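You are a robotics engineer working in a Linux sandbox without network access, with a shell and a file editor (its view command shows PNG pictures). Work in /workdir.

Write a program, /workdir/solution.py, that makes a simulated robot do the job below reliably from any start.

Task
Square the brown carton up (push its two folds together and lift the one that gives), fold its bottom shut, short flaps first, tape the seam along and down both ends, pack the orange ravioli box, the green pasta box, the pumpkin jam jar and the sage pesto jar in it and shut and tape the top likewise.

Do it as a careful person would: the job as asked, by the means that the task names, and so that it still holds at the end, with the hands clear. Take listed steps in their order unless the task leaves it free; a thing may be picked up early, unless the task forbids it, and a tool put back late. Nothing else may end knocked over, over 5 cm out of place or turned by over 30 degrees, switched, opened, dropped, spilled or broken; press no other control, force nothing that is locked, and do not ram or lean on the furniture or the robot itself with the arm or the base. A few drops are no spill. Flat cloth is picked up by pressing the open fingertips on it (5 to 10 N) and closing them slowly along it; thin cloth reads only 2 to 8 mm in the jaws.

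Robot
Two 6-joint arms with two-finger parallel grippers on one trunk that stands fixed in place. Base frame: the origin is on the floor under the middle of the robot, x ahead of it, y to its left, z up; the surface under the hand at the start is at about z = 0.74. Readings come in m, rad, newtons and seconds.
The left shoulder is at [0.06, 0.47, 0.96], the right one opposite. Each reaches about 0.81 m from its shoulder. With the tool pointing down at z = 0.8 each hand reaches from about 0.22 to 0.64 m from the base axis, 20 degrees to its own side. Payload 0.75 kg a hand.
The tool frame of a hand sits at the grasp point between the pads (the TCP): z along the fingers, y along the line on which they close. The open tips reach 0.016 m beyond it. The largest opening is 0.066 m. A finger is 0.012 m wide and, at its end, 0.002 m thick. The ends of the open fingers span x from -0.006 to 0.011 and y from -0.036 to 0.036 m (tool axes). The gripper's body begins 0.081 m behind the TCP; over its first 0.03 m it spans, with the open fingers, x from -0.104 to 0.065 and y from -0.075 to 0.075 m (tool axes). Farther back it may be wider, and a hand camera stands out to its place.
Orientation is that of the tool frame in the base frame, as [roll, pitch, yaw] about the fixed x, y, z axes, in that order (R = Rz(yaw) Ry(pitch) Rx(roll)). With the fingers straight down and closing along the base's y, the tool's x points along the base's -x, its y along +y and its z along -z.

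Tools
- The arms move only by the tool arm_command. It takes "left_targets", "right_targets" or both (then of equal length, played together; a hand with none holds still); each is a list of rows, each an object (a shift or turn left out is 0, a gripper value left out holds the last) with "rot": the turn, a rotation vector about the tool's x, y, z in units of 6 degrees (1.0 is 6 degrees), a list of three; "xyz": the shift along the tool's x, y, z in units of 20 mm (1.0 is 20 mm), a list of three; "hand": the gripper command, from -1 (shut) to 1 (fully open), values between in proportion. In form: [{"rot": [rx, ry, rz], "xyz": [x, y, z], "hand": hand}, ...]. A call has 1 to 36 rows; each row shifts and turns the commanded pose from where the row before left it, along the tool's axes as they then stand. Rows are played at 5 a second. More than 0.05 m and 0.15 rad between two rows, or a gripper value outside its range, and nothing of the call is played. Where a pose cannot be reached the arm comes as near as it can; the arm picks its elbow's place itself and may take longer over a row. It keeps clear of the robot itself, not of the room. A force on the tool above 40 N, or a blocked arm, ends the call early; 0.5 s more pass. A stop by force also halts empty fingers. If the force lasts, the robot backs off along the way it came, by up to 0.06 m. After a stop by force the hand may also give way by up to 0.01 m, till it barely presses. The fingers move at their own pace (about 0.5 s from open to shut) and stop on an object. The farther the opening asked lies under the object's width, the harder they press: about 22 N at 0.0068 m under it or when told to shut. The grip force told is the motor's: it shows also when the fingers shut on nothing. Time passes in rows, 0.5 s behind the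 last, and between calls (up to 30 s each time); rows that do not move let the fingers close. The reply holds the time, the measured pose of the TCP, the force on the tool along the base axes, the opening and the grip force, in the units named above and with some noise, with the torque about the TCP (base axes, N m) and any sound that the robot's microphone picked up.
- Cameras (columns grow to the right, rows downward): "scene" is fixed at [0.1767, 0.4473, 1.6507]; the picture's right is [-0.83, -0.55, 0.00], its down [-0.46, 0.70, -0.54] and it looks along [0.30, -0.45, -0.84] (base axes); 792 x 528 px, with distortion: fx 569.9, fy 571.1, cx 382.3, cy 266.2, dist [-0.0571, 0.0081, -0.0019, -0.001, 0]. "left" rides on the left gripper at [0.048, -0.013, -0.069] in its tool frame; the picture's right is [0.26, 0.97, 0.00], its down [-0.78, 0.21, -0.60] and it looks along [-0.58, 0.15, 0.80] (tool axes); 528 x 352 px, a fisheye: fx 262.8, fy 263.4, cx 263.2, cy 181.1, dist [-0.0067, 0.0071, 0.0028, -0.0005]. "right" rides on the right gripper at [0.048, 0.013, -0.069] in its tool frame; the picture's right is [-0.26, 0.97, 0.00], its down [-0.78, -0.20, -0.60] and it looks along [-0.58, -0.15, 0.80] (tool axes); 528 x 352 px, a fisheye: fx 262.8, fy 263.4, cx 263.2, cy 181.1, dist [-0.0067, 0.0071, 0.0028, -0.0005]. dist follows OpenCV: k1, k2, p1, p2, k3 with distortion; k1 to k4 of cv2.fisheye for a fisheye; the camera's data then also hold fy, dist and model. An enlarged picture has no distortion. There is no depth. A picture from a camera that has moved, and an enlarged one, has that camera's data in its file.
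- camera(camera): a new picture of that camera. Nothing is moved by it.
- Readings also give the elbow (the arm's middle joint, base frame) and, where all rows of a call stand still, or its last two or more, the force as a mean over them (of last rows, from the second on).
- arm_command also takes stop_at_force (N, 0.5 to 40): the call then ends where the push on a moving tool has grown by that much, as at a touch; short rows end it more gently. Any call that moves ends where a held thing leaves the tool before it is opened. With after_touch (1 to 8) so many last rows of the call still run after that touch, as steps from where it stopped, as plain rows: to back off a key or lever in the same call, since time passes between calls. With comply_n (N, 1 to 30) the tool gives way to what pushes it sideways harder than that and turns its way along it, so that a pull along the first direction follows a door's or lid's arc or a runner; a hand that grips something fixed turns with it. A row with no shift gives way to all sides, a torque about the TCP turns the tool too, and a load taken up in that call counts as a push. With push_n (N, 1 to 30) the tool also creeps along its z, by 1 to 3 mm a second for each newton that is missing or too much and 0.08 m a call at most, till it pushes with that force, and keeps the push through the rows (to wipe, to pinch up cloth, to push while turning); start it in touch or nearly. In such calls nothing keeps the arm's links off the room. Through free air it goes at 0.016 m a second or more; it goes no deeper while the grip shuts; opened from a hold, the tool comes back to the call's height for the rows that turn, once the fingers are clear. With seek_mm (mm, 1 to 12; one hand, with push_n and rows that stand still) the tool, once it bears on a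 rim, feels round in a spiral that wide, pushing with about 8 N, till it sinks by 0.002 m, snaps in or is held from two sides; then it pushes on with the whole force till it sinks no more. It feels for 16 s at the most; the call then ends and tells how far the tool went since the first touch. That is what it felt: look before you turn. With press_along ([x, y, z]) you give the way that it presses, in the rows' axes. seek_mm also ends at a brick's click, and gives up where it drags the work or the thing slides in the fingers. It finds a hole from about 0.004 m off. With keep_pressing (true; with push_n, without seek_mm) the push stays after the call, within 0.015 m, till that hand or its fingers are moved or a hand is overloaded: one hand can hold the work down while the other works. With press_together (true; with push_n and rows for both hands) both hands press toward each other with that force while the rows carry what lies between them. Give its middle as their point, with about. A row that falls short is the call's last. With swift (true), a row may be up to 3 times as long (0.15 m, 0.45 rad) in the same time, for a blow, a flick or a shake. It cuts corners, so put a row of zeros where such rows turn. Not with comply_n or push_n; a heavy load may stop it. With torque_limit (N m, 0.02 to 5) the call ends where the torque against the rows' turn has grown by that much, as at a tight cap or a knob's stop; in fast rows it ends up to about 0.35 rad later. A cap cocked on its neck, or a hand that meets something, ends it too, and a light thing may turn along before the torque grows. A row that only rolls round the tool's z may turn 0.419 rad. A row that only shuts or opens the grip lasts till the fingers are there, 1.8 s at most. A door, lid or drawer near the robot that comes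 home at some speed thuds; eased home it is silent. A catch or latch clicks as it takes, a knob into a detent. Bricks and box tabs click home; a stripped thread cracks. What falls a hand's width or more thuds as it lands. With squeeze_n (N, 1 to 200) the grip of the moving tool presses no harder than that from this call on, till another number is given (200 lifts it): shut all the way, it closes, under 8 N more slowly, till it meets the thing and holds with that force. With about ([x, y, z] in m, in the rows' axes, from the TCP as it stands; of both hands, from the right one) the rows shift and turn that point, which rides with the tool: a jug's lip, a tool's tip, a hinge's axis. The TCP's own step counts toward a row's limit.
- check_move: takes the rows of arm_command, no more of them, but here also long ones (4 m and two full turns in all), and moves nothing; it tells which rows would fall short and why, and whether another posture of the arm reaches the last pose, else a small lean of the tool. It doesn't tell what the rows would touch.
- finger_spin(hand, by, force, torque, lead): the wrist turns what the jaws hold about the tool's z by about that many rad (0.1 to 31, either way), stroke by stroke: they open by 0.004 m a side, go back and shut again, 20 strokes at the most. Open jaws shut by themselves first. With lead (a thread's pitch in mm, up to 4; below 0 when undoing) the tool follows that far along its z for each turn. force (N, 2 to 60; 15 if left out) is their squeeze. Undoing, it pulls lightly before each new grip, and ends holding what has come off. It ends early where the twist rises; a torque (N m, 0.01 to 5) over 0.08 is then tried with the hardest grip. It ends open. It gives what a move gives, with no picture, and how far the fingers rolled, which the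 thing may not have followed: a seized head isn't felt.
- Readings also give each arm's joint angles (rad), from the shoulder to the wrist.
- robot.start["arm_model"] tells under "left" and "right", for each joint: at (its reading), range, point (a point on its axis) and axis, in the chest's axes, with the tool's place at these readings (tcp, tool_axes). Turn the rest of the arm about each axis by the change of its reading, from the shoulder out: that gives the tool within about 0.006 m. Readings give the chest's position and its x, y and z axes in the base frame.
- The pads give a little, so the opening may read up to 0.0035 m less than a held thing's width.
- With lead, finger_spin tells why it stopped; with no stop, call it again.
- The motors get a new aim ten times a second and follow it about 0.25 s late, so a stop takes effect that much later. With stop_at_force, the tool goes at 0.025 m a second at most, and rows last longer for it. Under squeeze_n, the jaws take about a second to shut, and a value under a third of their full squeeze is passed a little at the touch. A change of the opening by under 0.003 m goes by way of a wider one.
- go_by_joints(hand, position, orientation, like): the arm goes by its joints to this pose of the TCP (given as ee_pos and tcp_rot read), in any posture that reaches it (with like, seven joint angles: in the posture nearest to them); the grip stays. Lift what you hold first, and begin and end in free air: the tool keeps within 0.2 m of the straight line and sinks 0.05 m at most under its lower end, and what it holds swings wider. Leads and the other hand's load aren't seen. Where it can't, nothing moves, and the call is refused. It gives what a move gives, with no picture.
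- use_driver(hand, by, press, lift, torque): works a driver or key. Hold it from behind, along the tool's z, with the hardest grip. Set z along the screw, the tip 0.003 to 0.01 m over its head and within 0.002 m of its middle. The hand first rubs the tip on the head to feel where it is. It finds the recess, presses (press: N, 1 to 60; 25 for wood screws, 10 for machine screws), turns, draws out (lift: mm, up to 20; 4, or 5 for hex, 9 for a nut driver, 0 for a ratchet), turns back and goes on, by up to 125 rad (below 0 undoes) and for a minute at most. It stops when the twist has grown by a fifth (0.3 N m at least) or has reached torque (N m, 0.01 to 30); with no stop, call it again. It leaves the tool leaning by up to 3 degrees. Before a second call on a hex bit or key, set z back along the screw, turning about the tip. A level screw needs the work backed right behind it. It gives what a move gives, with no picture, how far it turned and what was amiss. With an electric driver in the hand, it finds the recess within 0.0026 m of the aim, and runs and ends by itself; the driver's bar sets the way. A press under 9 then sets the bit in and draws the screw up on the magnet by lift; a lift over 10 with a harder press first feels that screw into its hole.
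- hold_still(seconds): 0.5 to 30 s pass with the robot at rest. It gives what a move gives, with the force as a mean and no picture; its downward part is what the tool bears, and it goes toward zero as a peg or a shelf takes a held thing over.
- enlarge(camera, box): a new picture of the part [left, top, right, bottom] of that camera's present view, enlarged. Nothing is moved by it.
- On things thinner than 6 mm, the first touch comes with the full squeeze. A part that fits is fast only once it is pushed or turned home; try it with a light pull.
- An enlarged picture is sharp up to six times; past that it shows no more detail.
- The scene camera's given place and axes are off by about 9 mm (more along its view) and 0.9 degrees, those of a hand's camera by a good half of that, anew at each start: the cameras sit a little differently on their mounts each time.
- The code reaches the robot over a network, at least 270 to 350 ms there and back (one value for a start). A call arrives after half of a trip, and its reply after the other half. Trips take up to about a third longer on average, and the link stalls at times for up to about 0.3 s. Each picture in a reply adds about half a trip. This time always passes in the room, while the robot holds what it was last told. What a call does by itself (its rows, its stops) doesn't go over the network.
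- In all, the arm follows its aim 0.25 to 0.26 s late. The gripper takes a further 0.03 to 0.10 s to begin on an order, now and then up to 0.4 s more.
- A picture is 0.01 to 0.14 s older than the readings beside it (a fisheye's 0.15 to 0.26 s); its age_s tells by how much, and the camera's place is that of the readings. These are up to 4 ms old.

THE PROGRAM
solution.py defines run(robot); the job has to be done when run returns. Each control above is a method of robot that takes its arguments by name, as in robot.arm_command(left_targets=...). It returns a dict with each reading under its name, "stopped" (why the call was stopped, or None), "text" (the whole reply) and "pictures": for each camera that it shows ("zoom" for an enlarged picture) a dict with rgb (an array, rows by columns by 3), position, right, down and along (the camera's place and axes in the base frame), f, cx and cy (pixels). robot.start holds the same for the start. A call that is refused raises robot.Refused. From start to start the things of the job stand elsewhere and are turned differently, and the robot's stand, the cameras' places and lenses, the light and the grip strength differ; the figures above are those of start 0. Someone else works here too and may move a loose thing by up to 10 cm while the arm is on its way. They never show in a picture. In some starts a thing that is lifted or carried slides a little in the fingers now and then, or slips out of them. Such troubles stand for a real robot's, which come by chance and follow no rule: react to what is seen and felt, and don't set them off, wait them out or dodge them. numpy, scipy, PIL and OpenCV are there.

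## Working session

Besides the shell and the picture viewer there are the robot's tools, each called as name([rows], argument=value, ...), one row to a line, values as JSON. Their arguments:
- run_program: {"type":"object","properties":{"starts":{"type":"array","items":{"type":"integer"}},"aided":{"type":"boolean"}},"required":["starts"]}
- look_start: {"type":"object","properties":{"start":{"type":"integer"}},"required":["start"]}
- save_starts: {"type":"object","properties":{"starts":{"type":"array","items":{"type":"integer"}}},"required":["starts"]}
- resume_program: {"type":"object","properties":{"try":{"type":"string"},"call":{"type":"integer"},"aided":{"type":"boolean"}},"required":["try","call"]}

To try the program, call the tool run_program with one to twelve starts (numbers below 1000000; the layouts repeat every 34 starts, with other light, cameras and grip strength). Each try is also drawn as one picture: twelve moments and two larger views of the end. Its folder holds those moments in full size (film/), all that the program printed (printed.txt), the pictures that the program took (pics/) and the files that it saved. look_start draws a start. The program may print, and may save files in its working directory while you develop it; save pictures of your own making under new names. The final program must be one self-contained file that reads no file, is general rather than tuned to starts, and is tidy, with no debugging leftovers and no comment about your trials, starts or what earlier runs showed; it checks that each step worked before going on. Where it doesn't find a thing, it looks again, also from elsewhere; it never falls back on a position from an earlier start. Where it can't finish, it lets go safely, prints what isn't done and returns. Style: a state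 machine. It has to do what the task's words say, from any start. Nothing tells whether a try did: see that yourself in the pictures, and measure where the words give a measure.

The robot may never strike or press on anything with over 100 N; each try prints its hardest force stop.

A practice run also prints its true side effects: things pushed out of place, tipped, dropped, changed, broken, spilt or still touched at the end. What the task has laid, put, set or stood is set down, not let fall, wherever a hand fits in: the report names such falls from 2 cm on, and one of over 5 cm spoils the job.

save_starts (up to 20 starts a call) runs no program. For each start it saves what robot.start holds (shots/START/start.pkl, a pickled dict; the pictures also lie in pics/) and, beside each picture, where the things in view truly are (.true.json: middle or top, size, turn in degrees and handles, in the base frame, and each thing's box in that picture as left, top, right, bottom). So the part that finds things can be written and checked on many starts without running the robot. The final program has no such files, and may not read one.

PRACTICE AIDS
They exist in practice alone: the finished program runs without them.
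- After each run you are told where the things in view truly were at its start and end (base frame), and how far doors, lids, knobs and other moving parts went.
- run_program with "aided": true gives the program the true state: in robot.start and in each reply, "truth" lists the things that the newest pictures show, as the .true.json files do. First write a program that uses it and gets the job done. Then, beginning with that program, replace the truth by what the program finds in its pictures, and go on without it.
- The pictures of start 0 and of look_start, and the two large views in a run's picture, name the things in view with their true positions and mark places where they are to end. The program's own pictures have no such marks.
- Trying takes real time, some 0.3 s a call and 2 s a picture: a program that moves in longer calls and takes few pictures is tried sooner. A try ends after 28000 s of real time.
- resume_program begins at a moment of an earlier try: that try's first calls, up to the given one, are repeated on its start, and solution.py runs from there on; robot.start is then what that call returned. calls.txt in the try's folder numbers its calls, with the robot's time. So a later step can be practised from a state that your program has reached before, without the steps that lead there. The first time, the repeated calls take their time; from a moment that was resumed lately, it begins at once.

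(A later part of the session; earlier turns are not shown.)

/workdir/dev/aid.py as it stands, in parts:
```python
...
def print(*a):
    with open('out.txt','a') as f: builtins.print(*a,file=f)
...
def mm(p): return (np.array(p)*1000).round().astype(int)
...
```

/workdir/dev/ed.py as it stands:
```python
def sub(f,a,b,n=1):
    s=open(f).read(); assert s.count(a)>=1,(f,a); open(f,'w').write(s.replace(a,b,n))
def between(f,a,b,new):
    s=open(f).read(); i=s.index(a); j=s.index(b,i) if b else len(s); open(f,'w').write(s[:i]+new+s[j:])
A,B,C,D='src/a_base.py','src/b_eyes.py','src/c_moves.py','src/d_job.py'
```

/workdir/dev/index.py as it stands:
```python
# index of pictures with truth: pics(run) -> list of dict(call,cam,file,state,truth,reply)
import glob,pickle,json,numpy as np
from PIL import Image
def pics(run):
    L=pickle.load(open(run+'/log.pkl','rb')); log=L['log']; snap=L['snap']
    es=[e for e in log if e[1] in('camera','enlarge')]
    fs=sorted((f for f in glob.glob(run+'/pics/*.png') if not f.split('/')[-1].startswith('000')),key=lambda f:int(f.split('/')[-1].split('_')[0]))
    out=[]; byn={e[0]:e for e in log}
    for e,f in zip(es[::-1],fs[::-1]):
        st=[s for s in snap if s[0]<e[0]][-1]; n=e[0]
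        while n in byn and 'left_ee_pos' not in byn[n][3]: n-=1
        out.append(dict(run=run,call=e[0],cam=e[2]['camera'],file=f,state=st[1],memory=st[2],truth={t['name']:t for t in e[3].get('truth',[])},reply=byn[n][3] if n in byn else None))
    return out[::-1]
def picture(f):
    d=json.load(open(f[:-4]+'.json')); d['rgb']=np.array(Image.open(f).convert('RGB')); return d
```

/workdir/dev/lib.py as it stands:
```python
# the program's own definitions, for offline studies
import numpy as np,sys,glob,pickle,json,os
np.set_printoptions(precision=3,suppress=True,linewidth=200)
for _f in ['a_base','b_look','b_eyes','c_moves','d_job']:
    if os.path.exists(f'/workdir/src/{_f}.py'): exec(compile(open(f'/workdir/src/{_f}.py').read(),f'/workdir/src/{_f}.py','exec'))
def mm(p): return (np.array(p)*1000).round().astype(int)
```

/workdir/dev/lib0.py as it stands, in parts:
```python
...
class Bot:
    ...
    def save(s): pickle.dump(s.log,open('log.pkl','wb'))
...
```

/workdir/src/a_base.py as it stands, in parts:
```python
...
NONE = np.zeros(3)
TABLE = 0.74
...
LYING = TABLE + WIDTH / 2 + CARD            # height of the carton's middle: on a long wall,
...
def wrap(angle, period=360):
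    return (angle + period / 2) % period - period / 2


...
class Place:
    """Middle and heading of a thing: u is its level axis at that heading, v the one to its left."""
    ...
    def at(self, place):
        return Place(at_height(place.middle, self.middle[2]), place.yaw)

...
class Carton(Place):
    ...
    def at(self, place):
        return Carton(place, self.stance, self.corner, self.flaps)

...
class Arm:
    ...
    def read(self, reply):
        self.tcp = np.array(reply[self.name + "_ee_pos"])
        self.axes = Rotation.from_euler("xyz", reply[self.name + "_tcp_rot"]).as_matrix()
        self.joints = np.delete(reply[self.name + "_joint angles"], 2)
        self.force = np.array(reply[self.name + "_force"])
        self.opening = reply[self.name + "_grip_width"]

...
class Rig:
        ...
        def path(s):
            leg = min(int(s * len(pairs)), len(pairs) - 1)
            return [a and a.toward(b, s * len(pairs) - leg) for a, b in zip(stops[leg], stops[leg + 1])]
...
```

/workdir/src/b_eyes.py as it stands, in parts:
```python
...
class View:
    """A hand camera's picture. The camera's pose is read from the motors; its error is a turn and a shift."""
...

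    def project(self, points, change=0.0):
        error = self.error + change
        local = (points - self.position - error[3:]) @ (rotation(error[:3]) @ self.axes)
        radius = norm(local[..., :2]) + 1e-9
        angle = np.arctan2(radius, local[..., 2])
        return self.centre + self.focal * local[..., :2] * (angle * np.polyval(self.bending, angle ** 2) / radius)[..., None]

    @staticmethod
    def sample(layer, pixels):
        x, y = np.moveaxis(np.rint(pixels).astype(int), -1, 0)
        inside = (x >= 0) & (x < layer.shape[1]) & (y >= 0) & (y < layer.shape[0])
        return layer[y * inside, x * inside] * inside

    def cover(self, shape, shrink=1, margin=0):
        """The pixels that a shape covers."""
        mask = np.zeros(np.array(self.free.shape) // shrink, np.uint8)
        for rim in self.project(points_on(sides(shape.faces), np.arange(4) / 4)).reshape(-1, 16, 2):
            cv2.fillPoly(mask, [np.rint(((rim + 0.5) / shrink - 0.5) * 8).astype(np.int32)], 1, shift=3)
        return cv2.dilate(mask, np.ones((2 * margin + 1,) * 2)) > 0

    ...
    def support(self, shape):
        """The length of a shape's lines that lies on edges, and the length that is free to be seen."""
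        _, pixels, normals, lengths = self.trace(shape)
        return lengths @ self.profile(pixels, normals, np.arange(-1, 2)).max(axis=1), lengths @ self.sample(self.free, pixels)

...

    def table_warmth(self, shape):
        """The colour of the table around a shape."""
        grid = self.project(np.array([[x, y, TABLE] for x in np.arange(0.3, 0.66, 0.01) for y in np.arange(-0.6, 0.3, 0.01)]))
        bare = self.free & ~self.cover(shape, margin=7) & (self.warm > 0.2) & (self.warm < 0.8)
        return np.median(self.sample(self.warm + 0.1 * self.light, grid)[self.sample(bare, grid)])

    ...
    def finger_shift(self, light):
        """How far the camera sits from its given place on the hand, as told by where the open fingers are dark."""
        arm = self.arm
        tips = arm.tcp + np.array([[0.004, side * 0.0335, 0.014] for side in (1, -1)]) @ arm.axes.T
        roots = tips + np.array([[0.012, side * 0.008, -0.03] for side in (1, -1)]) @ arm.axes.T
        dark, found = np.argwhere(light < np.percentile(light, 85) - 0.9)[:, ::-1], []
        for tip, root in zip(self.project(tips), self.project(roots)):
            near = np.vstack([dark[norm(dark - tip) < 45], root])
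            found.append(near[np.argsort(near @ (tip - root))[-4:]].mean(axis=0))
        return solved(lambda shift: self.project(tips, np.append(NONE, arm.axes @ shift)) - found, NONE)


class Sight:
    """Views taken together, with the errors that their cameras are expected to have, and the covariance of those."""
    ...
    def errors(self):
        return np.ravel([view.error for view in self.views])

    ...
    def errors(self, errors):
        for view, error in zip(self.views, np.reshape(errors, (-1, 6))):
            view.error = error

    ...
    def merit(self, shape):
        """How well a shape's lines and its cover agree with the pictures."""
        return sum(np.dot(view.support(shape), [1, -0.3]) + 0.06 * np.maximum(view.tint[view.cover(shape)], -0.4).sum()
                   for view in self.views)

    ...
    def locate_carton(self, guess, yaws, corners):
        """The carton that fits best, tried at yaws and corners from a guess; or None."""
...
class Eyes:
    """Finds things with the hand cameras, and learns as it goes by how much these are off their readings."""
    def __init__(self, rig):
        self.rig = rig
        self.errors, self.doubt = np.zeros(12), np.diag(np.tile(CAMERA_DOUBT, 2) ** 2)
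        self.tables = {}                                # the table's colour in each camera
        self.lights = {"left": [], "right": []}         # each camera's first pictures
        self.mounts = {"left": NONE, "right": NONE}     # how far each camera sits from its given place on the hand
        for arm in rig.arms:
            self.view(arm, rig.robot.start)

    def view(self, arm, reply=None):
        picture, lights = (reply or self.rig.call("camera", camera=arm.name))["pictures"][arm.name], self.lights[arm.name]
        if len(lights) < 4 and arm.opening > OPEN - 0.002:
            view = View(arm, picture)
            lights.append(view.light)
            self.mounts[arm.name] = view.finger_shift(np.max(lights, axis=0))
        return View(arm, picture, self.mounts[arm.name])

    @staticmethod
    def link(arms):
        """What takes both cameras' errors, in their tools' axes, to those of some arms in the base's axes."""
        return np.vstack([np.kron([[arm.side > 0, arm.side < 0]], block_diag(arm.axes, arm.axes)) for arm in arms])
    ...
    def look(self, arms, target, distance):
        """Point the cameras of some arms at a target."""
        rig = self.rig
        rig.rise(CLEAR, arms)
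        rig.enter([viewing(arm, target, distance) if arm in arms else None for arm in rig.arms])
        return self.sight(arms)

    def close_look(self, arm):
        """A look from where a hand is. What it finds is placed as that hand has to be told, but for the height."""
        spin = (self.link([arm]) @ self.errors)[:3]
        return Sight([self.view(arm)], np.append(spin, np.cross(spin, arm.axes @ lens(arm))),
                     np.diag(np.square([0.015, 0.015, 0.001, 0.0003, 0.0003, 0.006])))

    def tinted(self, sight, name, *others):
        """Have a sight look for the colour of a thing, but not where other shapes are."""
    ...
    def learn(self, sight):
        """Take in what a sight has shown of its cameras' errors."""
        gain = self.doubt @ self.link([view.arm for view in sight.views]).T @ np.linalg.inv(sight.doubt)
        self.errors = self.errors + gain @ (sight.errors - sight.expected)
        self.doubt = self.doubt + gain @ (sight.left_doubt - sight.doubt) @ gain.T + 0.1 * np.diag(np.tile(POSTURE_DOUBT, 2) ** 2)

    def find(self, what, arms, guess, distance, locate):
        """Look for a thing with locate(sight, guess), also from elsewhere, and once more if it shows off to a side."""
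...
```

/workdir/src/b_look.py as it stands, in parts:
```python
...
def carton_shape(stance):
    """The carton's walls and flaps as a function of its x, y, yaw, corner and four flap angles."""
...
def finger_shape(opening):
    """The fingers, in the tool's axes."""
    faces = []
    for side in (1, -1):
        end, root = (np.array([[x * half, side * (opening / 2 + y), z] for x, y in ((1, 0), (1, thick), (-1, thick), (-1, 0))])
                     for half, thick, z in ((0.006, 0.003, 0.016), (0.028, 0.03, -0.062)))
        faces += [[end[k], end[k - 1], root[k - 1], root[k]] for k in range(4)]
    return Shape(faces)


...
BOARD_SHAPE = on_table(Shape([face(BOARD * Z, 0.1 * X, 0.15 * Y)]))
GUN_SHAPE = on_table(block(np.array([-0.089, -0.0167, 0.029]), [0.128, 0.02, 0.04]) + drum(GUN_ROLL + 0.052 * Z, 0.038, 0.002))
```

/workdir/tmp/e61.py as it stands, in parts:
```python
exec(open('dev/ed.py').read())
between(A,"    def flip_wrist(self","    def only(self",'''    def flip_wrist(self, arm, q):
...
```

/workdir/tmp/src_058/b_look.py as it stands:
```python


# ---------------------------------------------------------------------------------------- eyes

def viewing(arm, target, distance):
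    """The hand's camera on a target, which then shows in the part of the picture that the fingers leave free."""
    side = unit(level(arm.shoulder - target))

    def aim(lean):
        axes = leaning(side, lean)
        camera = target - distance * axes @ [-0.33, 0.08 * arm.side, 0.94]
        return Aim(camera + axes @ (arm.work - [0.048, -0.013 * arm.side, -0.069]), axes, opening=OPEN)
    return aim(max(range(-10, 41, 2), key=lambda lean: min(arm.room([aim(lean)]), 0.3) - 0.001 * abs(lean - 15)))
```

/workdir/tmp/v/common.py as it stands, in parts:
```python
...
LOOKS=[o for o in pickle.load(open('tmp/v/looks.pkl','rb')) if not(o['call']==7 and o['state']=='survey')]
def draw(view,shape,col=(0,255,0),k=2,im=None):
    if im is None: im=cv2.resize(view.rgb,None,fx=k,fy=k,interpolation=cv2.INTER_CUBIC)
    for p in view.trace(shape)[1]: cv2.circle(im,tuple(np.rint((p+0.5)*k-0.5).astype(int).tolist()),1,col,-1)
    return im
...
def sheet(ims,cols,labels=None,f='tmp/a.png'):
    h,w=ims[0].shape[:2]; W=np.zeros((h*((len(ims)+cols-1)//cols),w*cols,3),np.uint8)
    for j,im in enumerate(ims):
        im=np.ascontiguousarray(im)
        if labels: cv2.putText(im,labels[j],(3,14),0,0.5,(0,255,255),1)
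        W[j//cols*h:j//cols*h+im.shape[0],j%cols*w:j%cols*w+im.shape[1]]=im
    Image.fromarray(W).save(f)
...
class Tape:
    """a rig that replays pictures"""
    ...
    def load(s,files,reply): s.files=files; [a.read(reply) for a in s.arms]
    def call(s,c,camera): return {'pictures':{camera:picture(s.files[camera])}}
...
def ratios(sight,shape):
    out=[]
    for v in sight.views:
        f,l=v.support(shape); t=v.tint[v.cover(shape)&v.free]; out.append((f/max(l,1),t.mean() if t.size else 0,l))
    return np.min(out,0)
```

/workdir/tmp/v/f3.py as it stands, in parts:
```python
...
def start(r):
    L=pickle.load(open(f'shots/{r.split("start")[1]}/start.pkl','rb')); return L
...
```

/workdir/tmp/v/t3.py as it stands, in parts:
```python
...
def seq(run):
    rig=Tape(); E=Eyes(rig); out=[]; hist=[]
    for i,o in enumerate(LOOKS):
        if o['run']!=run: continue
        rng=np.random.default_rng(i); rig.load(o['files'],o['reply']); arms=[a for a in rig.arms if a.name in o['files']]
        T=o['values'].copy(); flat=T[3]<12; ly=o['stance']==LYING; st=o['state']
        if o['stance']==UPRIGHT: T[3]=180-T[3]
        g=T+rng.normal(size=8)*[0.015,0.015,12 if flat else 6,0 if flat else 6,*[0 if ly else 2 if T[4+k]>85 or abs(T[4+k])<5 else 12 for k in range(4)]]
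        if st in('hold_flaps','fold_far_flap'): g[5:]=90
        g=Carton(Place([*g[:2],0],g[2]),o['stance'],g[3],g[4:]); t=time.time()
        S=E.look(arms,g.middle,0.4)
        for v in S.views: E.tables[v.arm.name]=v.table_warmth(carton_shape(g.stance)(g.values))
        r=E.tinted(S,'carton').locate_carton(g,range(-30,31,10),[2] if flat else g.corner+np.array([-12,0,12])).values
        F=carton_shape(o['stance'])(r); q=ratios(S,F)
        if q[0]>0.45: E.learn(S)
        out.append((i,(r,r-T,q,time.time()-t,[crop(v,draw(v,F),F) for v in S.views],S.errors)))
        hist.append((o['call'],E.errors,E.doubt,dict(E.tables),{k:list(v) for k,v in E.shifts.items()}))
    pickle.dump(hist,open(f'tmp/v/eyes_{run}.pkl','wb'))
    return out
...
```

View /workdir/tmp/a.png

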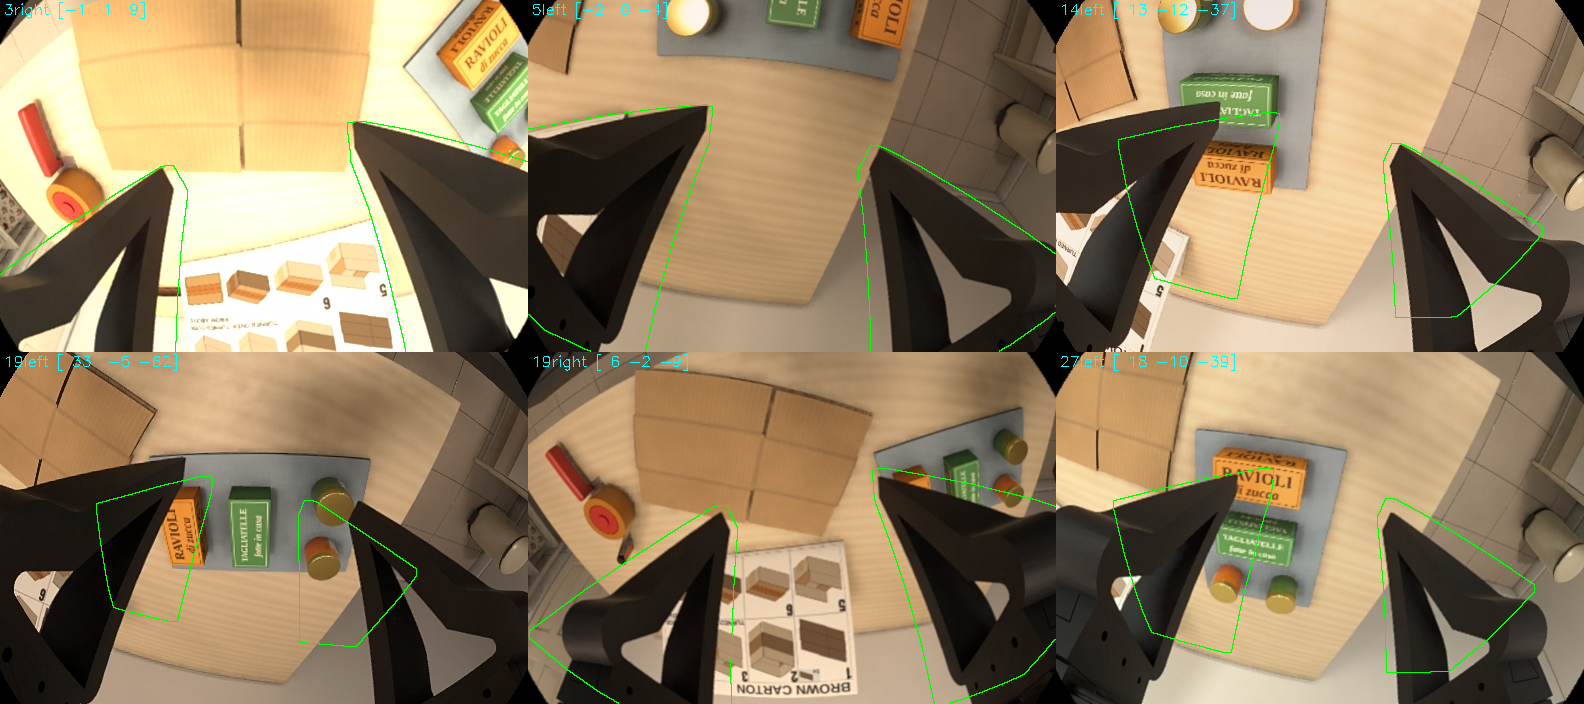

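```bash
cd /workdir; cat > tmp/e.py <<'E'
exec(open('dev/ed.py').read())
L='src/b_look.py'
sub(L,"np.array([[x * half, side * (opening / 2 + y), z] for","np.array([[0.002 + x * half, side * (opening / 2 + y), z] for")
sub(L,"((0.006, 0.003, 0.016), (0.028, 0.03, -0.062))","((0.005, 0.003, 0.016), (0.027, 0.032, -0.064))")
sub(B,"[[0.004, side * 0.0335, 0.014]","[[0.0055, side * 0.0335, 0.016]")
between(B,'        self.lights = {"left"','    @staticmethod\n    def link','''        self.mounts = {"left": NONE, "right": NONE}     # how far each camera sits from its given place on the hand

    def calibrate(self):
        """Tell the cameras' places from the fingers, which alone stay dark over changing backgrounds."""
        arms = self.rig.arms
        rounds = [[View(arm, self.rig.robot.start["pictures"][arm.name]) for arm in arms]]
        rounds += [self.look(arms, np.array([x, y, TABLE]), 0.52).views for x, y in ((0.5, -0.05), (0.48, -0.3), (0.38, -0.18))]
        for arm, views in zip(arms, zip(*rounds)):
            self.mounts[arm.name] = views[-1].finger_shift(np.max([view.light for view in views], axis=0))
            self.tables[arm.name] = views[-1].table_warmth()

    def view(self, arm):
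        return View(arm, self.rig.call("camera", camera=arm.name)["pictures"][arm.name], self.mounts[arm.name])

''')
sub(B,'''    def table_warmth(self, shape):
        """The colour of the table around a shape."""''','''    def table_warmth(self, *shapes):
        """The colour of the table around some shapes."""''')
sub(B,'''        bare = self.free & ~self.cover(shape, margin=7) & (self.warm > 0.2) & (self.warm < 0.8)
''','''        bare = self.free & (self.warm > 0.2) & (self.warm < 0.8)
        for shape in shapes:
            bare &= ~self.cover(shape, margin=7)
''')
open(B,'a').write('''
    def carton(self, guess, arms=None, yaws=range(-20, 21, 10), corners=None):
        """The carton, which is expected to be about as guessed."""
        shape = carton_shape(guess.stance)

        def locate(sight, aim):
            for view in sight.views:
                self.tables[view.arm.name] = view.table_warmth(shape(aim.values))
            return self.tinted(sight, "carton").locate_carton(aim, yaws, corners or guess.corner + np.array([-12, 0, 12]))
        box, sight = self.find("carton", arms or self.rig.arms, guess, 0.52 if guess.corner < 40 else 0.42, locate)
        self.learn(sight)
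        return box

    def rigid(self, sight, name, shape, guess, yaws, reach, *others):
        """A rigid thing that is known by its colour, or None."""
        values = self.tinted(sight, name, *others).locate(shape, guess.values, yaws, reach)
        return None if values is None else guess.at(Place([*values[:2], 0], values[2]))

    def board(self):
        return self.find("board", [self.rig.left], Place([0.44, 0.2, TABLE], 0), 0.5,
                         lambda sight, aim: self.rigid(sight, "board", BOARD_SHAPE, aim, range(-90, 90, 10), 35))[0]

    def gun(self, guess):
        return self.find("tape gun", [self.rig.right], guess, 0.4,
                         lambda sight, aim: self.rigid(sight, "gun", GUN_SHAPE, aim, range(-60, 61, 10), 40))[0]
''')
E
python3 tmp/e.py
cat >> tmp/v/common.py <<'E'
P=pickle.load(open('tmp/v/pics.pkl','rb')) if os.path.exists('tmp/v/pics.pkl') else None
def eyes_for(run,call=None):
    """eyes with mounts from the run's first pictures, and the calibration as it stood at a call"""
    rig=Tape(); E=Eyes(rig)
    for a in rig.arms:
        vs=[]
        for p in [p for p in P[run] if p['cam']==a.name and p['reply'][a.name+'_grip_width']>0.064][:4]:
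            a.read(p['reply']); vs.append(View(a,picture(p['file'])))
            if len(vs)==1: E.tables[a.name]=vs[0].table_warmth()
        E.mounts[a.name]=vs[-1].finger_shift(np.max([v.light for v in vs],0))
    if call is not None:
        h=[h for h in pickle.load(open(f'tmp/v/eyes_{run}.pkl','rb')) if h[0]<=call][-1]; E.errors,E.doubt,E.tables=h[1],h[2],h[3]
    return rig,E
E
python3 - <<'E'
s=open('/workdir/tmp/v/t3.py').read()
s=s.replace("rig=Tape(); E=Eyes(rig);","rig,E=eyes_for(run);").replace(",{k:list(v) for k,v in E.shifts.items()}","")
open('/workdir/tmp/v/t3.py','w').write(s)
E
time python3 tmp/v/t3.py 060,054_start19,055_start0,055_start11,055_start24; python3 tmp/v/rep.py | cut -c1-200 | head -70
```

```text
time 0.9788943596375295
flat      18 bad 1 mean [0.7 0.8 0.3 1.5 0.1 0.3 0.3 0. ] sd [5.7 5.  1.6 1.1 0.1 0.2 0.3 0. ]
lying     13 bad 0 mean [-1.1 -0.8  0.1  0.  -0.  -0.1  0.2  0.1] sd [3.7 4.2 1.4 0.5 0.2 0.6 0.8 0.3]
onflaps   93 bad 23 mean [-2.7  0.5  0.1  0.2  0.6 -0.3  0.4 -0.1] sd [2.9 3.3 1.  0.5 1.6 1.3 1.3 1.4]
onflaps1  19 bad 2 mean [-2.4  0.7  0.4  0.  -1.5 -1.6 -0.5 -0.5] sd [2.2 2.5 0.8 0.5 2.2 1.2 1.9 1.8]
upright   50 bad 2 mean [-2.8  0.5  0.7 -0.1 -0.4  1.1  0.4 -0.1] sd [2.3 2.8 0.9 0.5 2.8 2.4 0.8 1.1]
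upright1  2 bad 0 mean [-5.2 -1.8  0.6 -0.2 -1.3 -2.1  0.   0. ] sd [0.1 1.1 0.3 0.1 1.1 0.1 0.  0. ]
115 055_start0 350 return_gun [ 396 -141   53   89   90   90   90   90] [ -3   2   0   1 -29 -17   0   0] [  0.55   0.76 895.77]
116 055_start0 354 turn_over [ 396 -141   53   89   90   90   90   90] [  0   0   0  -2 -29 -18   1  -2] [  0.53   0.76 929.34]
117 055_start0 370 turn_over [ 388 -212    8   89   90   90   90   90] [ -4  -1   0  -1  -2 -21   1   1] [   0.64    0.83 1162.06]
142 055_start11 368 return_gun [ 401 -146   53   90   90   90   90   90] [ -5   3  -1   1 -28 -18  -3   0] [  0.65   0.75 960.54]
143 055_start11 372 turn_over [ 401 -145   53   90   90   90   90   90] [ -5   3  -1   1 -27 -17   0   3] [  0.65   0.76 967.42]
144 055_start11 388 turn_over [ 390 -214    8   90   90   90   90   90] [ -6   3   0  -1 -78 -22  -2   2] [   0.62    0.74 1170.56]
159 055_start11 901 return_gun [ 379 -146   51   89   90   90   90   90] [ -4   2   0   1 -29 -18  -1   0] [  0.65   0.74 846.79]
188 055_start24 375 return_gun [ 408 -130   47   88   86   86   90   90] [ -4  -4   2   1  -2 -16   1   1] [  0.72   0.77 900.58]
190 055_start24 395 turn_over [ 386 -211    7   88   86   86   90   90] [ -4  -5   2   0  -3 -20  -3   5] [   0.72    0.77 1106.79]
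199 055_start24 623 next_good [ 357 -212    7   88   -8  -36    0    0] [-8 -3  2  1 10 -8  1  0] [   0.75    0.64 1349.  ]
486 060_start0 424 return_gun [ 392 -184   40   88   90   90   90   90] [ -2   2   1   1 -34 -15  -3   0] [  0.55   0.78 936.46]
487 060_start0 440 turn_over [ 394 -212    7   88   90   90   90   90] [ -4   1   0  -1  -4 -21  -2  -1] [   0.63    0.83 1141.57]
501 060_start1 408 return_gun [ 357 -176   52   90   90   90   90   90] [ -3   3   0   1  -1 -19   2  -1] [   0.68    0.77 1044.94]
502 060_start1 422 turn_over [ 392 -216    7   90   90   90   90   90] [ -3   2   0  -1 -78 -21  -1  -4] [   0.61    0.73 1122.18]
515 060_start14 401 return_gun [ 348 -164   41   89   90   90   90   90] [  4   4   0  -2 -33 -49  -5   2] [  0.56   0.75 997.57]
516 060_start14 416 turn_over [ 388 -212    6   89   90   90   90   90] [ -1   5   0   0 -77 -22   0  -2] [   0.63    0.77 1137.86]
522 060_start23 79 line_up [ 356 -152   12   85    0   -1    0    0] [ 4  3  0  0 -3 31  0 -2] [   0.61    0.43 1498.23]
529 060_start23 394 return_gun [ 354 -163   43   88   90   90   90   90] [  0   6   0   0 -33 -19   1   0] [  0.56   0.72 971.33]
530 060_start23 408 turn_over [ 394 -212    8   88   90   90   90   90] [  0   3  -1   0 -79 -21  -3  -1] [   0.61    0.65 1137.64]
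539 060_start27 193 hold_flaps [ 352 -158   51   90   89   90   90   90] [ -2  -1  -1   0   1 -48   0   0] [   0.67    0.94 1043.84]
540 060_start27 400 return_gun [ 351 -156   51   90   90   90   90   90] [  0   3  -1   0 -29  -1  -1  -1] [  0.65   0.73 936.47]
541 060_start27 416 turn_over [ 403 -212    8   90   90   90   90   90] [ -3   1  -1  -1 -80 -20   4   2] [   0.64    0.74 1154.74]
544 060_start3 3 survey [ 380 -127  -16    2    0    0    0    0] [-15   2  -1   0   0   0   0   0] [  0.64   0.98 931.89]
555 060_start3 251 hold_flaps [ 356 -173   47   88   90   90   90   90] [-10   1  -1   0 -63  -4   0   0] [  0.79   0.92 964.59]
556 060_start3 448 return_gun [ 348 -172   48   88   90   90   90   90] [ -7   2  -1   1  -7 -19   1  -2] [  0.67   0.73 915.42]
557 060_start3 464 turn_over [ 392 -187   10   88   90   90   90   90] [ -7   2  -1  -1  -6 -21   0   2] [   0.65    0.8  1161.5 ]
570 060_start5 415 return_gun [ 314 -126   43   91   90   90   90   90] [ -3   3   1   1 -31 -18   0  -4] [  0.64   0.74 998.77]
571 060_start5 431 turn_over [ 392 -213    7   91   90   90   90   90] [ -3   3   1   0  -2 -22   0   1] [   0.66    0.75 1118.36]
054_start19 3 [-3.6 -8.7 -2.   0.6] [0.9 2.  0.3 0.2] first [-10.  -2.  -3.]
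055_start0 24 [-1.4  1.2  0.4 -0.3] [1.6 2.2 0.3 0.3] first [-1. -1.  1.]
055_start11 25 [-3.4  1.6  0.1 -0.1] [1.8 1.2 0.3 0.4] first [-6. -0. -1.]
055_start24 21 [-3.8 -4.   2.   0.3] [2.4 1.6 0.3 0.8] first [ 2. -5.  1.]
060_start0 11 [-3.9  1.2  0.6 -0.2] [1.7 1.4 0.4 0.4] first [0. 1. 1.]
060_start1 13 [-2.4  2.6 -0.   0.1] [1.2 1.  0.4 0.4] first [ 2.  2. -0.]
060_start14 12 [1.3 5.  0.4 0. ] [1.3 1.  0.2 0.6] first [8. 7. 2.]
060_start23 9 [-0.7  3.7 -0.4  0.2] [1.2 0.8 0.2 0.3] first [ 5. 14.  1.]
060_start27 11 [-2.1  0.7 -1.  -0. ] [1.3 1.1 0.3 0.4] first [-0.  1. -2.]
060_start3 14 [-7.7  1.8 -1.1  0.3] [1.6 0.7 0.4 0.3] first [-15.   2.  -1.]
060_start5 11 [-1.2  1.8  1.2 -0.1] [0.9 1.6 0.5 0.6] first [12. -5.  3.]
060_start9 10 [-3.  -0.1  0.1  0.7] [1.  0.7 0.2 0.5] first [-4. -2. -0.]
support [[   0.628    0.379  706.691]
 [   0.666    0.516  834.777]
 [   0.691    0.715  924.711]
 [   0.74     0.926 1316.017]]
real	1m42.155s
user	3m13.671s
sys	0m0.893s
```

```bash
cd /workdir; cat tmp/v/show.py; python3 tmp/v/show.py 539 555 522
```

```text
exec(open('/workdir/tmp/v/common.py').read())
ids,R=pickle.load(open('tmp/v/res.pkl','rb')); ims=[];lab=[]
for i in map(int,sys.argv[1:]): ims+=(R[ids.index(i)][4]*2)[:2]; lab+=[str(i)]*2
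sheet(ims,4,lab)
```

View /workdir/tmp/a.png

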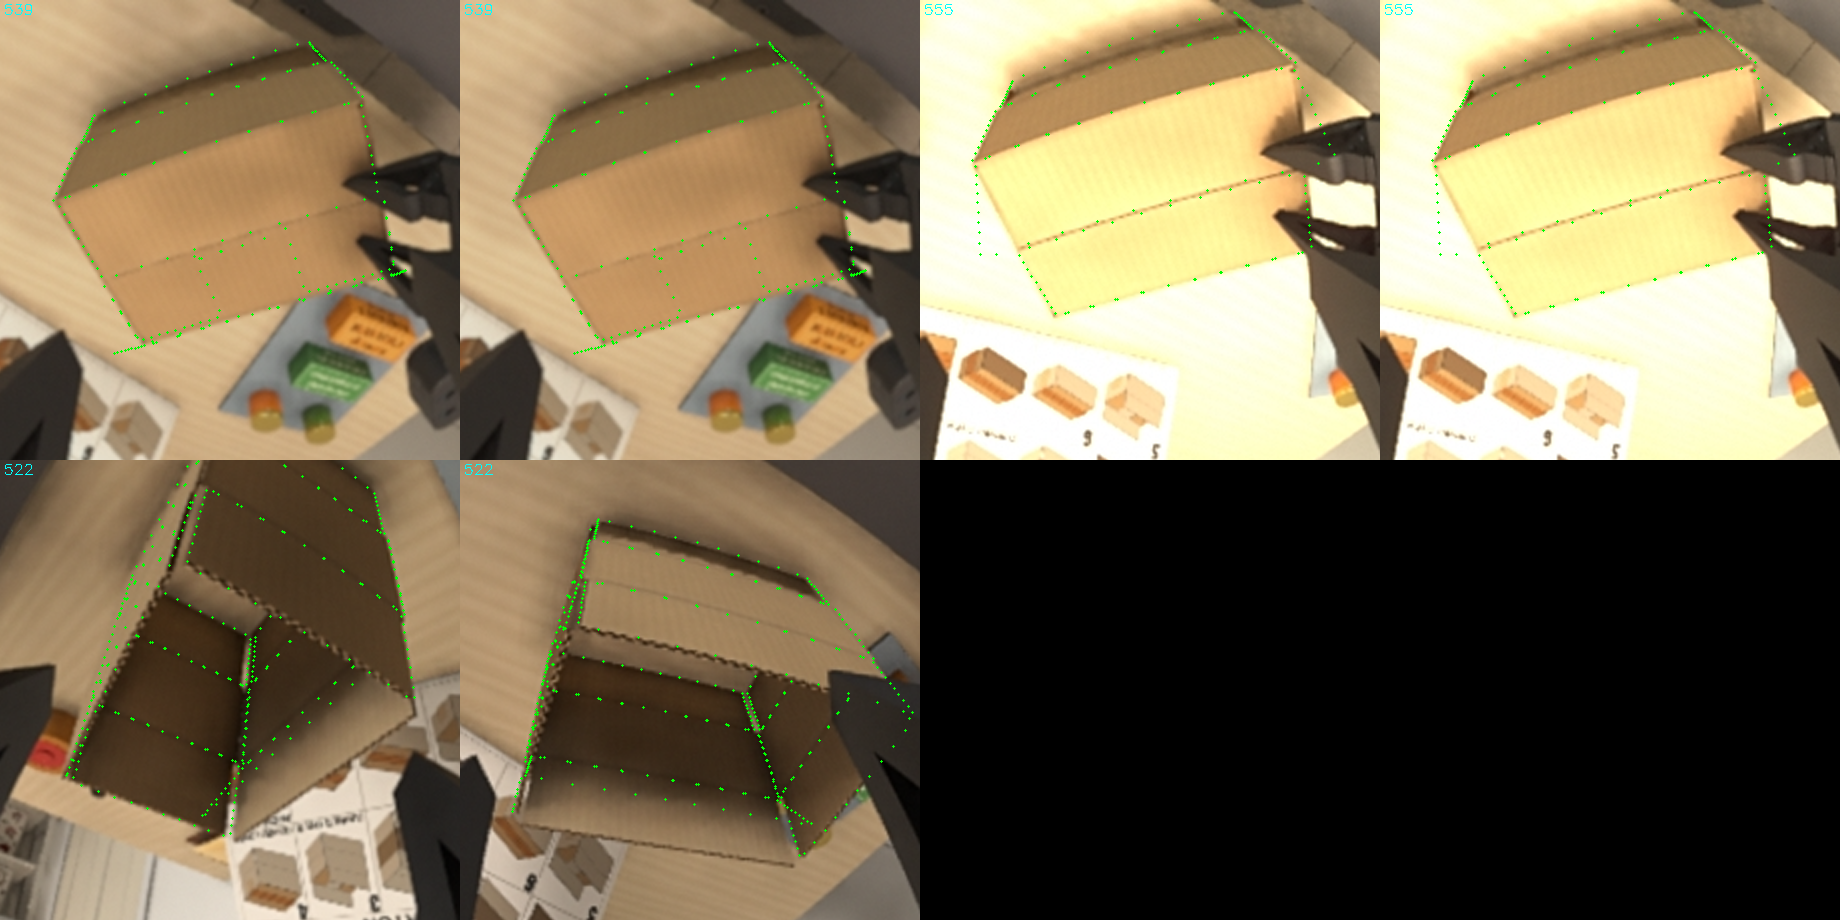

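```bash
cd /workdir; cat > tmp/v/t8.py <<'E'
# merit components of every flap angle, at the fitted pose
exec(open('/workdir/tmp/v/common.py').read())
ids,R=pickle.load(open('tmp/v/res.pkl','rb')); ANG=np.arange(-100,101,5)
def one(i):
    o=LOOKS[i]
    if o['stance']==LYING or o['state'] in('return_gun','turn_over'): return []
    r=R[ids.index(i)]; rig,E=eyes_for(o['run'],o['call']); rig.load(o['files'],o['reply']); arms=[a for a in rig.arms if a.name in o['files']]
    S=E.tinted(E.sight(arms),'carton'); S.errors=r[5]; v=r[0].copy(); T=r[0]-r[1]; v[4:]=np.where(np.abs(r[1][4:])>8,T[4:],v[4:]); sh=carton_shape(o['stance']); out=[]
    for k in range(4):
        if k>1 and T[4:6].max()>45: continue
        C=[]
        for a in ANG:
            w=v.copy(); w[4+k]=a+(v[4+k]+2.5)%5-2.5; s=sh(w); c=np.zeros(4)
            for V in S.views:
                t=V.tint[V.cover(s)]; c+=[*V.support(s),np.maximum(t,0).sum(),np.minimum(t,0).sum()]
            C.append(c)
        out.append((i,k,len(arms),v[4+k],np.array(C)))
    return out
with Pool(2) as p: out=sum(p.map(one,ids,4),[])
pickle.dump(out,open('tmp/v/merit.pkl','wb'))
E
time python3 tmp/v/t8.py; cat > tmp/v/t9.py <<'E'
import pickle,numpy as np,itertools
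O=pickle.load(open('/workdir/tmp/v/merit.pkl','rb')); ANG=np.arange(-100,101,5); res=[]
for a,b,c in itertools.product((0.3,0.45,0.6,0.75),(0,0.02,0.04,0.06),(0,0.005,0.012,0.024)):
    M=[]
    for i,k,n,t,C in O:
        m=C@[1,-a,b,c]; d=np.abs(ANG-t); M.append((m[d<8].max()-m[d>14].max(),i,k,n,round(t),ANG[d>14][m[d>14].argmax()]))
    M.sort(); x=np.array([m[0] for m in M]); res.append(((x<0).sum(),np.exp(-x/20).sum(),a,b,c,[tuple(map(int,m)) for m in M[:6]]))
print(len(O))
for r in sorted(res,key=lambda r:r[1])[:8]: print(r[0],round(r[1],1),*r[2:])
print([r for r in res if r[2:5]==(0.3,0.06,0.024)])
E
python3 tmp/v/t9.py
```

```text
508
0 2.7 0.75 0.04 0.005 [(21, 199, 0, 2, -8, 15), (42, 555, 0, 1, 90, 25), (46, 569, 0, 1, 87, 20), (47, 496, 3, 2, -5, -30), (49, 585, 1, 1, 74, 90), (51, 569, 1, 1, 85, 100)]
0 2.8 0.75 0.04 0.012 [(20, 199, 0, 2, -8, 15), (23, 522, 1, 2, -1, 30), (45, 555, 0, 1, 90, 25), (49, 585, 1, 1, 74, 90), (50, 569, 0, 1, 87, 20), (50, 496, 3, 2, -5, -30)]
0 2.9 0.75 0.02 0.005 [(21, 199, 0, 2, -8, 15), (34, 83, 1, 2, 30, 90), (44, 555, 0, 1, 90, 25), (46, 569, 0, 1, 87, 20), (48, 585, 1, 1, 74, 90), (49, 198, 1, 2, -43, -60)]
0 3.0 0.75 0.04 0 [(22, 199, 0, 2, -8, 15), (38, 559, 0, 2, 1, -75), (40, 555, 0, 1, 90, 25), (43, 569, 0, 1, 87, 20), (45, 496, 3, 2, -5, -30), (49, 585, 1, 1, 74, 90)]
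0 3.0 0.6 0.02 0.012 [(27, 522, 1, 2, -1, 30), (37, 569, 0, 1, 87, 20), (37, 199, 0, 2, -8, 15), (42, 569, 1, 1, 85, 100), (43, 187, 1, 1, 91, 40), (47, 198, 1, 2, -43, -60)]
0 3.0 0.75 0.02 0 [(22, 199, 0, 2, -8, 15), (34, 83, 1, 2, 30, 90), (42, 555, 0, 1, 90, 25), (43, 569, 0, 1, 87, 20), (48, 585, 1, 1, 74, 90), (49, 198, 1, 2, -43, -60)]
0 3.0 0.6 0.04 0.012 [(26, 522, 1, 2, -1, 30), (37, 569, 0, 1, 87, 20), (37, 199, 0, 2, -8, 15), (42, 569, 1, 1, 85, 100), (43, 187, 1, 1, 91, 40), (44, 496, 3, 2, -5, -30)]
0 3.0 0.6 0.02 0.005 [(33, 569, 0, 1, 87, 20), (38, 199, 0, 2, -8, 15), (40, 187, 1, 1, 91, 40), (42, 569, 1, 1, 85, 100), (44, 555, 0, 1, 90, 25), (46, 114, 1, 1, 87, 40)]
[(np.int64(6), np.float64(23.288094807789932), 0.3, 0.06, 0.024, [(-33, 559, 0, 2, 1, -75), (-23, 539, 1, 1, 90, 45), (-23, 522, 1, 2, -1, 30), (-18, 187, 1, 1, 91, 40), (-10, 500, 1, 1, 88, 40), (-7, 485, 1, 1, 88, 50)])]
real	0m41.850s
user	1m19.102s
sys	0m2.811s
```

```bash
cd /workdir; python3 - <<'E'
exec(open('dev/ed.py').read())
sub(B,"np.dot(view.support(shape), [1, -0.3]) + 0.06 * np.maximum(view.tint[view.cover(shape)], -0.4).sum()","np.dot(view.support(shape), [1, -0.65]) + 0.03 * np.maximum(view.tint[view.cover(shape)], -0.25).sum()")
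E
python3 tmp/v/show.py 486 501 515 529 540 556 570 188; python3 -c "
from PIL import Image
im=Image.open('/workdir/tmp/a.png'); im.resize((im.width*3//4,im.height*3//4),Image.LANCZOS).save('/workdir/tmp/a.png')"
```

```text
(no output)
```

View /workdir/tmp/a.png

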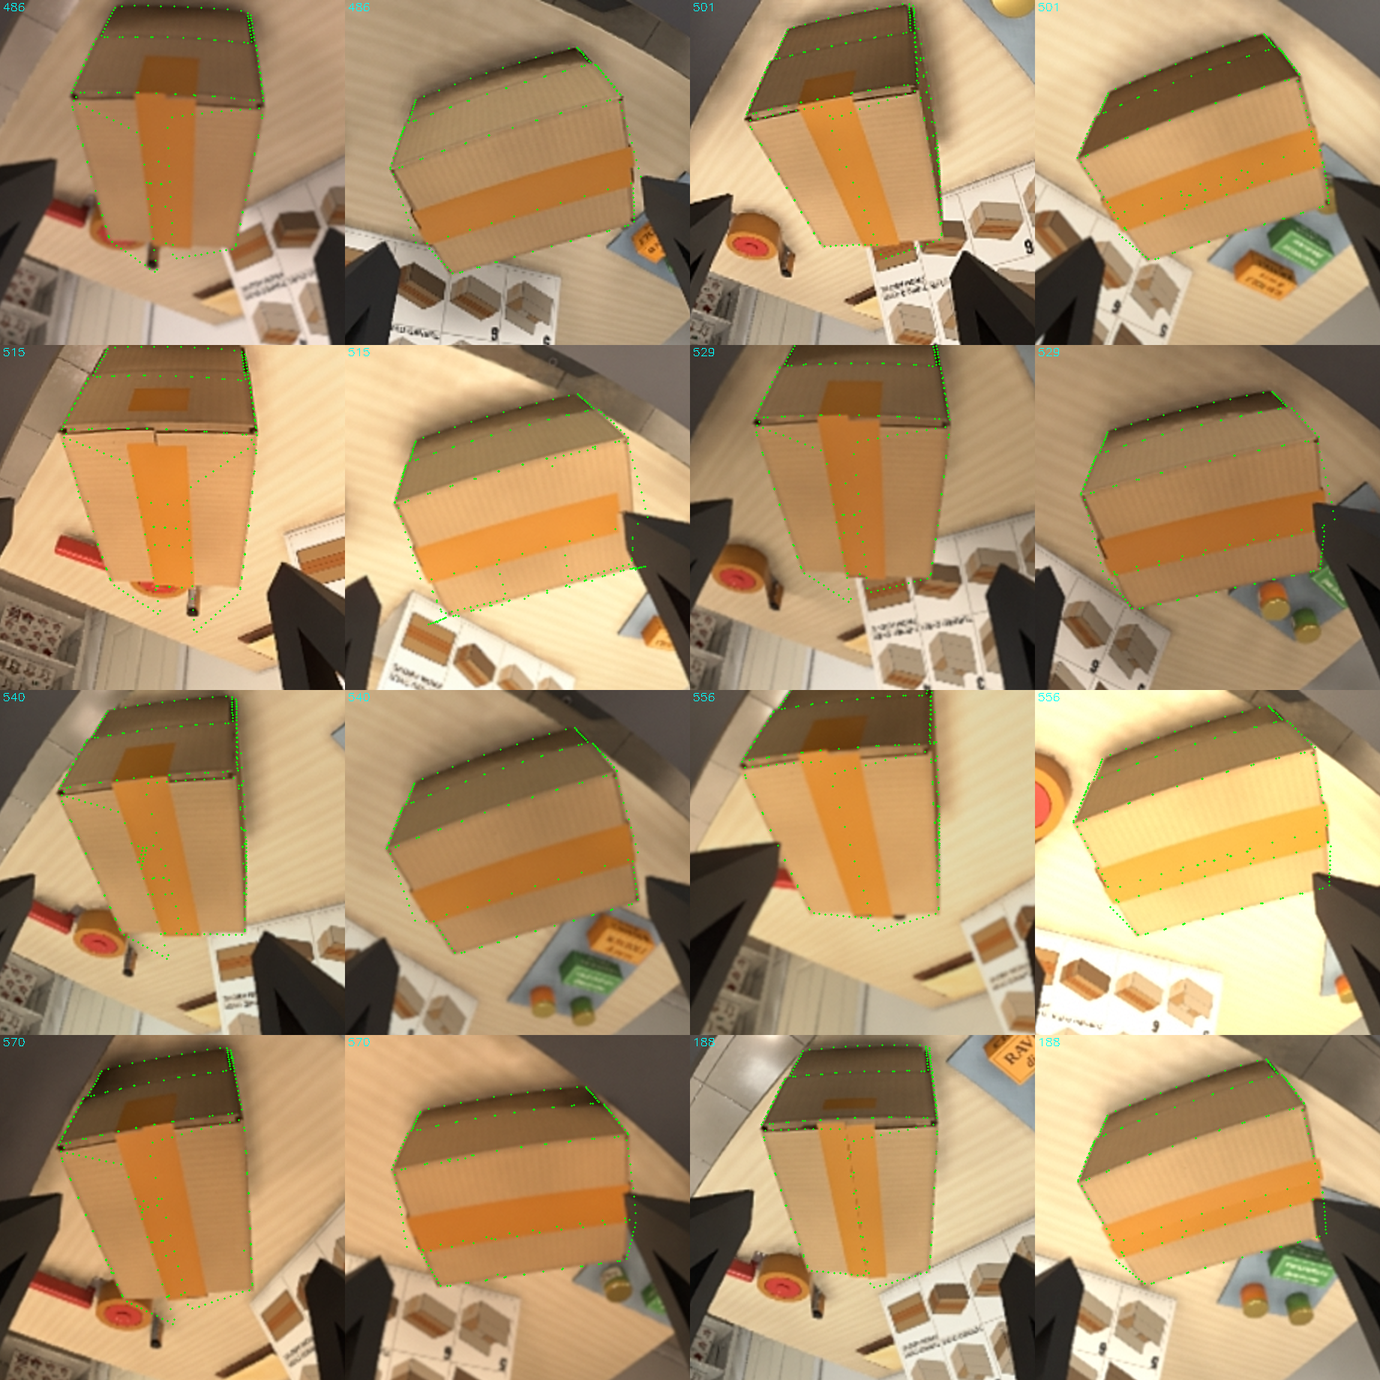

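```bash
cd /workdir; cat > tmp/v/g1.py <<'E'
exec(open('/workdir/tmp/v/common.py').read())
Sight.shows=lambda s,*a,**k:True
def one(run):
    out=[]; seen={}
    fg=[p for p in P[run] if p['state']=='fetch_gun']
    for p in P[run]:
        seen.update(p['truth']); kind=None
        if p['state']=='survey' and p['call']in(7,8): kind='board' if p['cam']=='left' else 'gun'
        if fg and p is fg[0]: kind='gun'
        if fg and p is fg[1]: kind='close'
        if not kind: continue
        rig,E=eyes_for(run,p['call']); rig.load({p['cam']:p['file']},p['reply']); a=getattr(rig,p['cam']); t=time.time()
        if kind=='board':
            T=seen['gift board']; S=E.sight([a]); sh=BOARD_SHAPE; r=E.rigid(S,'board',sh,Place([0.43,0.2,TABLE],0),range(-90,90,10),35)
        else:
            T=seen['red tape gun']; sh=GUN_SHAPE
            if kind=='gun': S=E.sight([a]); r=E.rigid(S,'gun',sh,Place([0.42,-0.52,.769],0),range(-60,61,10),40)
            else: S=E.close_look(a); r=E.rigid(S,'gun',sh,Place(np.add(T['centre'],[0.008,-0.008,0]),T['yaw']+3),[0],15)
        F=sh(r.values); out.append((run,kind,mm(r.middle-T['centre'])[:2],round(wrap(r.yaw-T['yaw']),1),round(T['yaw']),ratios(S,F).round(2),mm(S.errors[5]),round(time.time()-t,1),draw(S.views[0],F)))
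    return out
with Pool(2) as p: R=sorted(sum(p.map(one,list(P),1),[]),key=lambda r:r[1])
for r in R: print(*r[:-1])
sheet([cv2.resize(r[-1],None,fx=.75,fy=.75,interpolation=cv2.INTER_AREA) for k in('board','close','gun') for r in [r for r in R if r[1]==k][4:6]],2)
E
python3 tmp/v/g1.py
```

```text
multiprocessing.pool.RemoteTraceback: 
"""
Traceback (most recent call last):
  File "/workdir/tmp/v/g1.py", line 12, in one
    rig,E=eyes_for(run,p['call']); rig.load({p['cam']:p['file']},p['reply']); a=getattr(rig,p['cam']); t=time.time()
          ~~~~~~~~^^^^^^^^^^^^^^^
  File "<string>", line 47, in eyes_for
IndexError: list index out of range
"""

The above exception was the direct cause of the following exception:

Traceback (most recent call last):
  File "/workdir/tmp/v/g1.py", line 21, in <module>
    with Pool(2) as p: R=sorted(sum(p.map(one,list(P),1),[]),key=lambda r:r[1])
                                    ~~~~~^^^^^^^^^^^^^^^
IndexError: list index out of range
```

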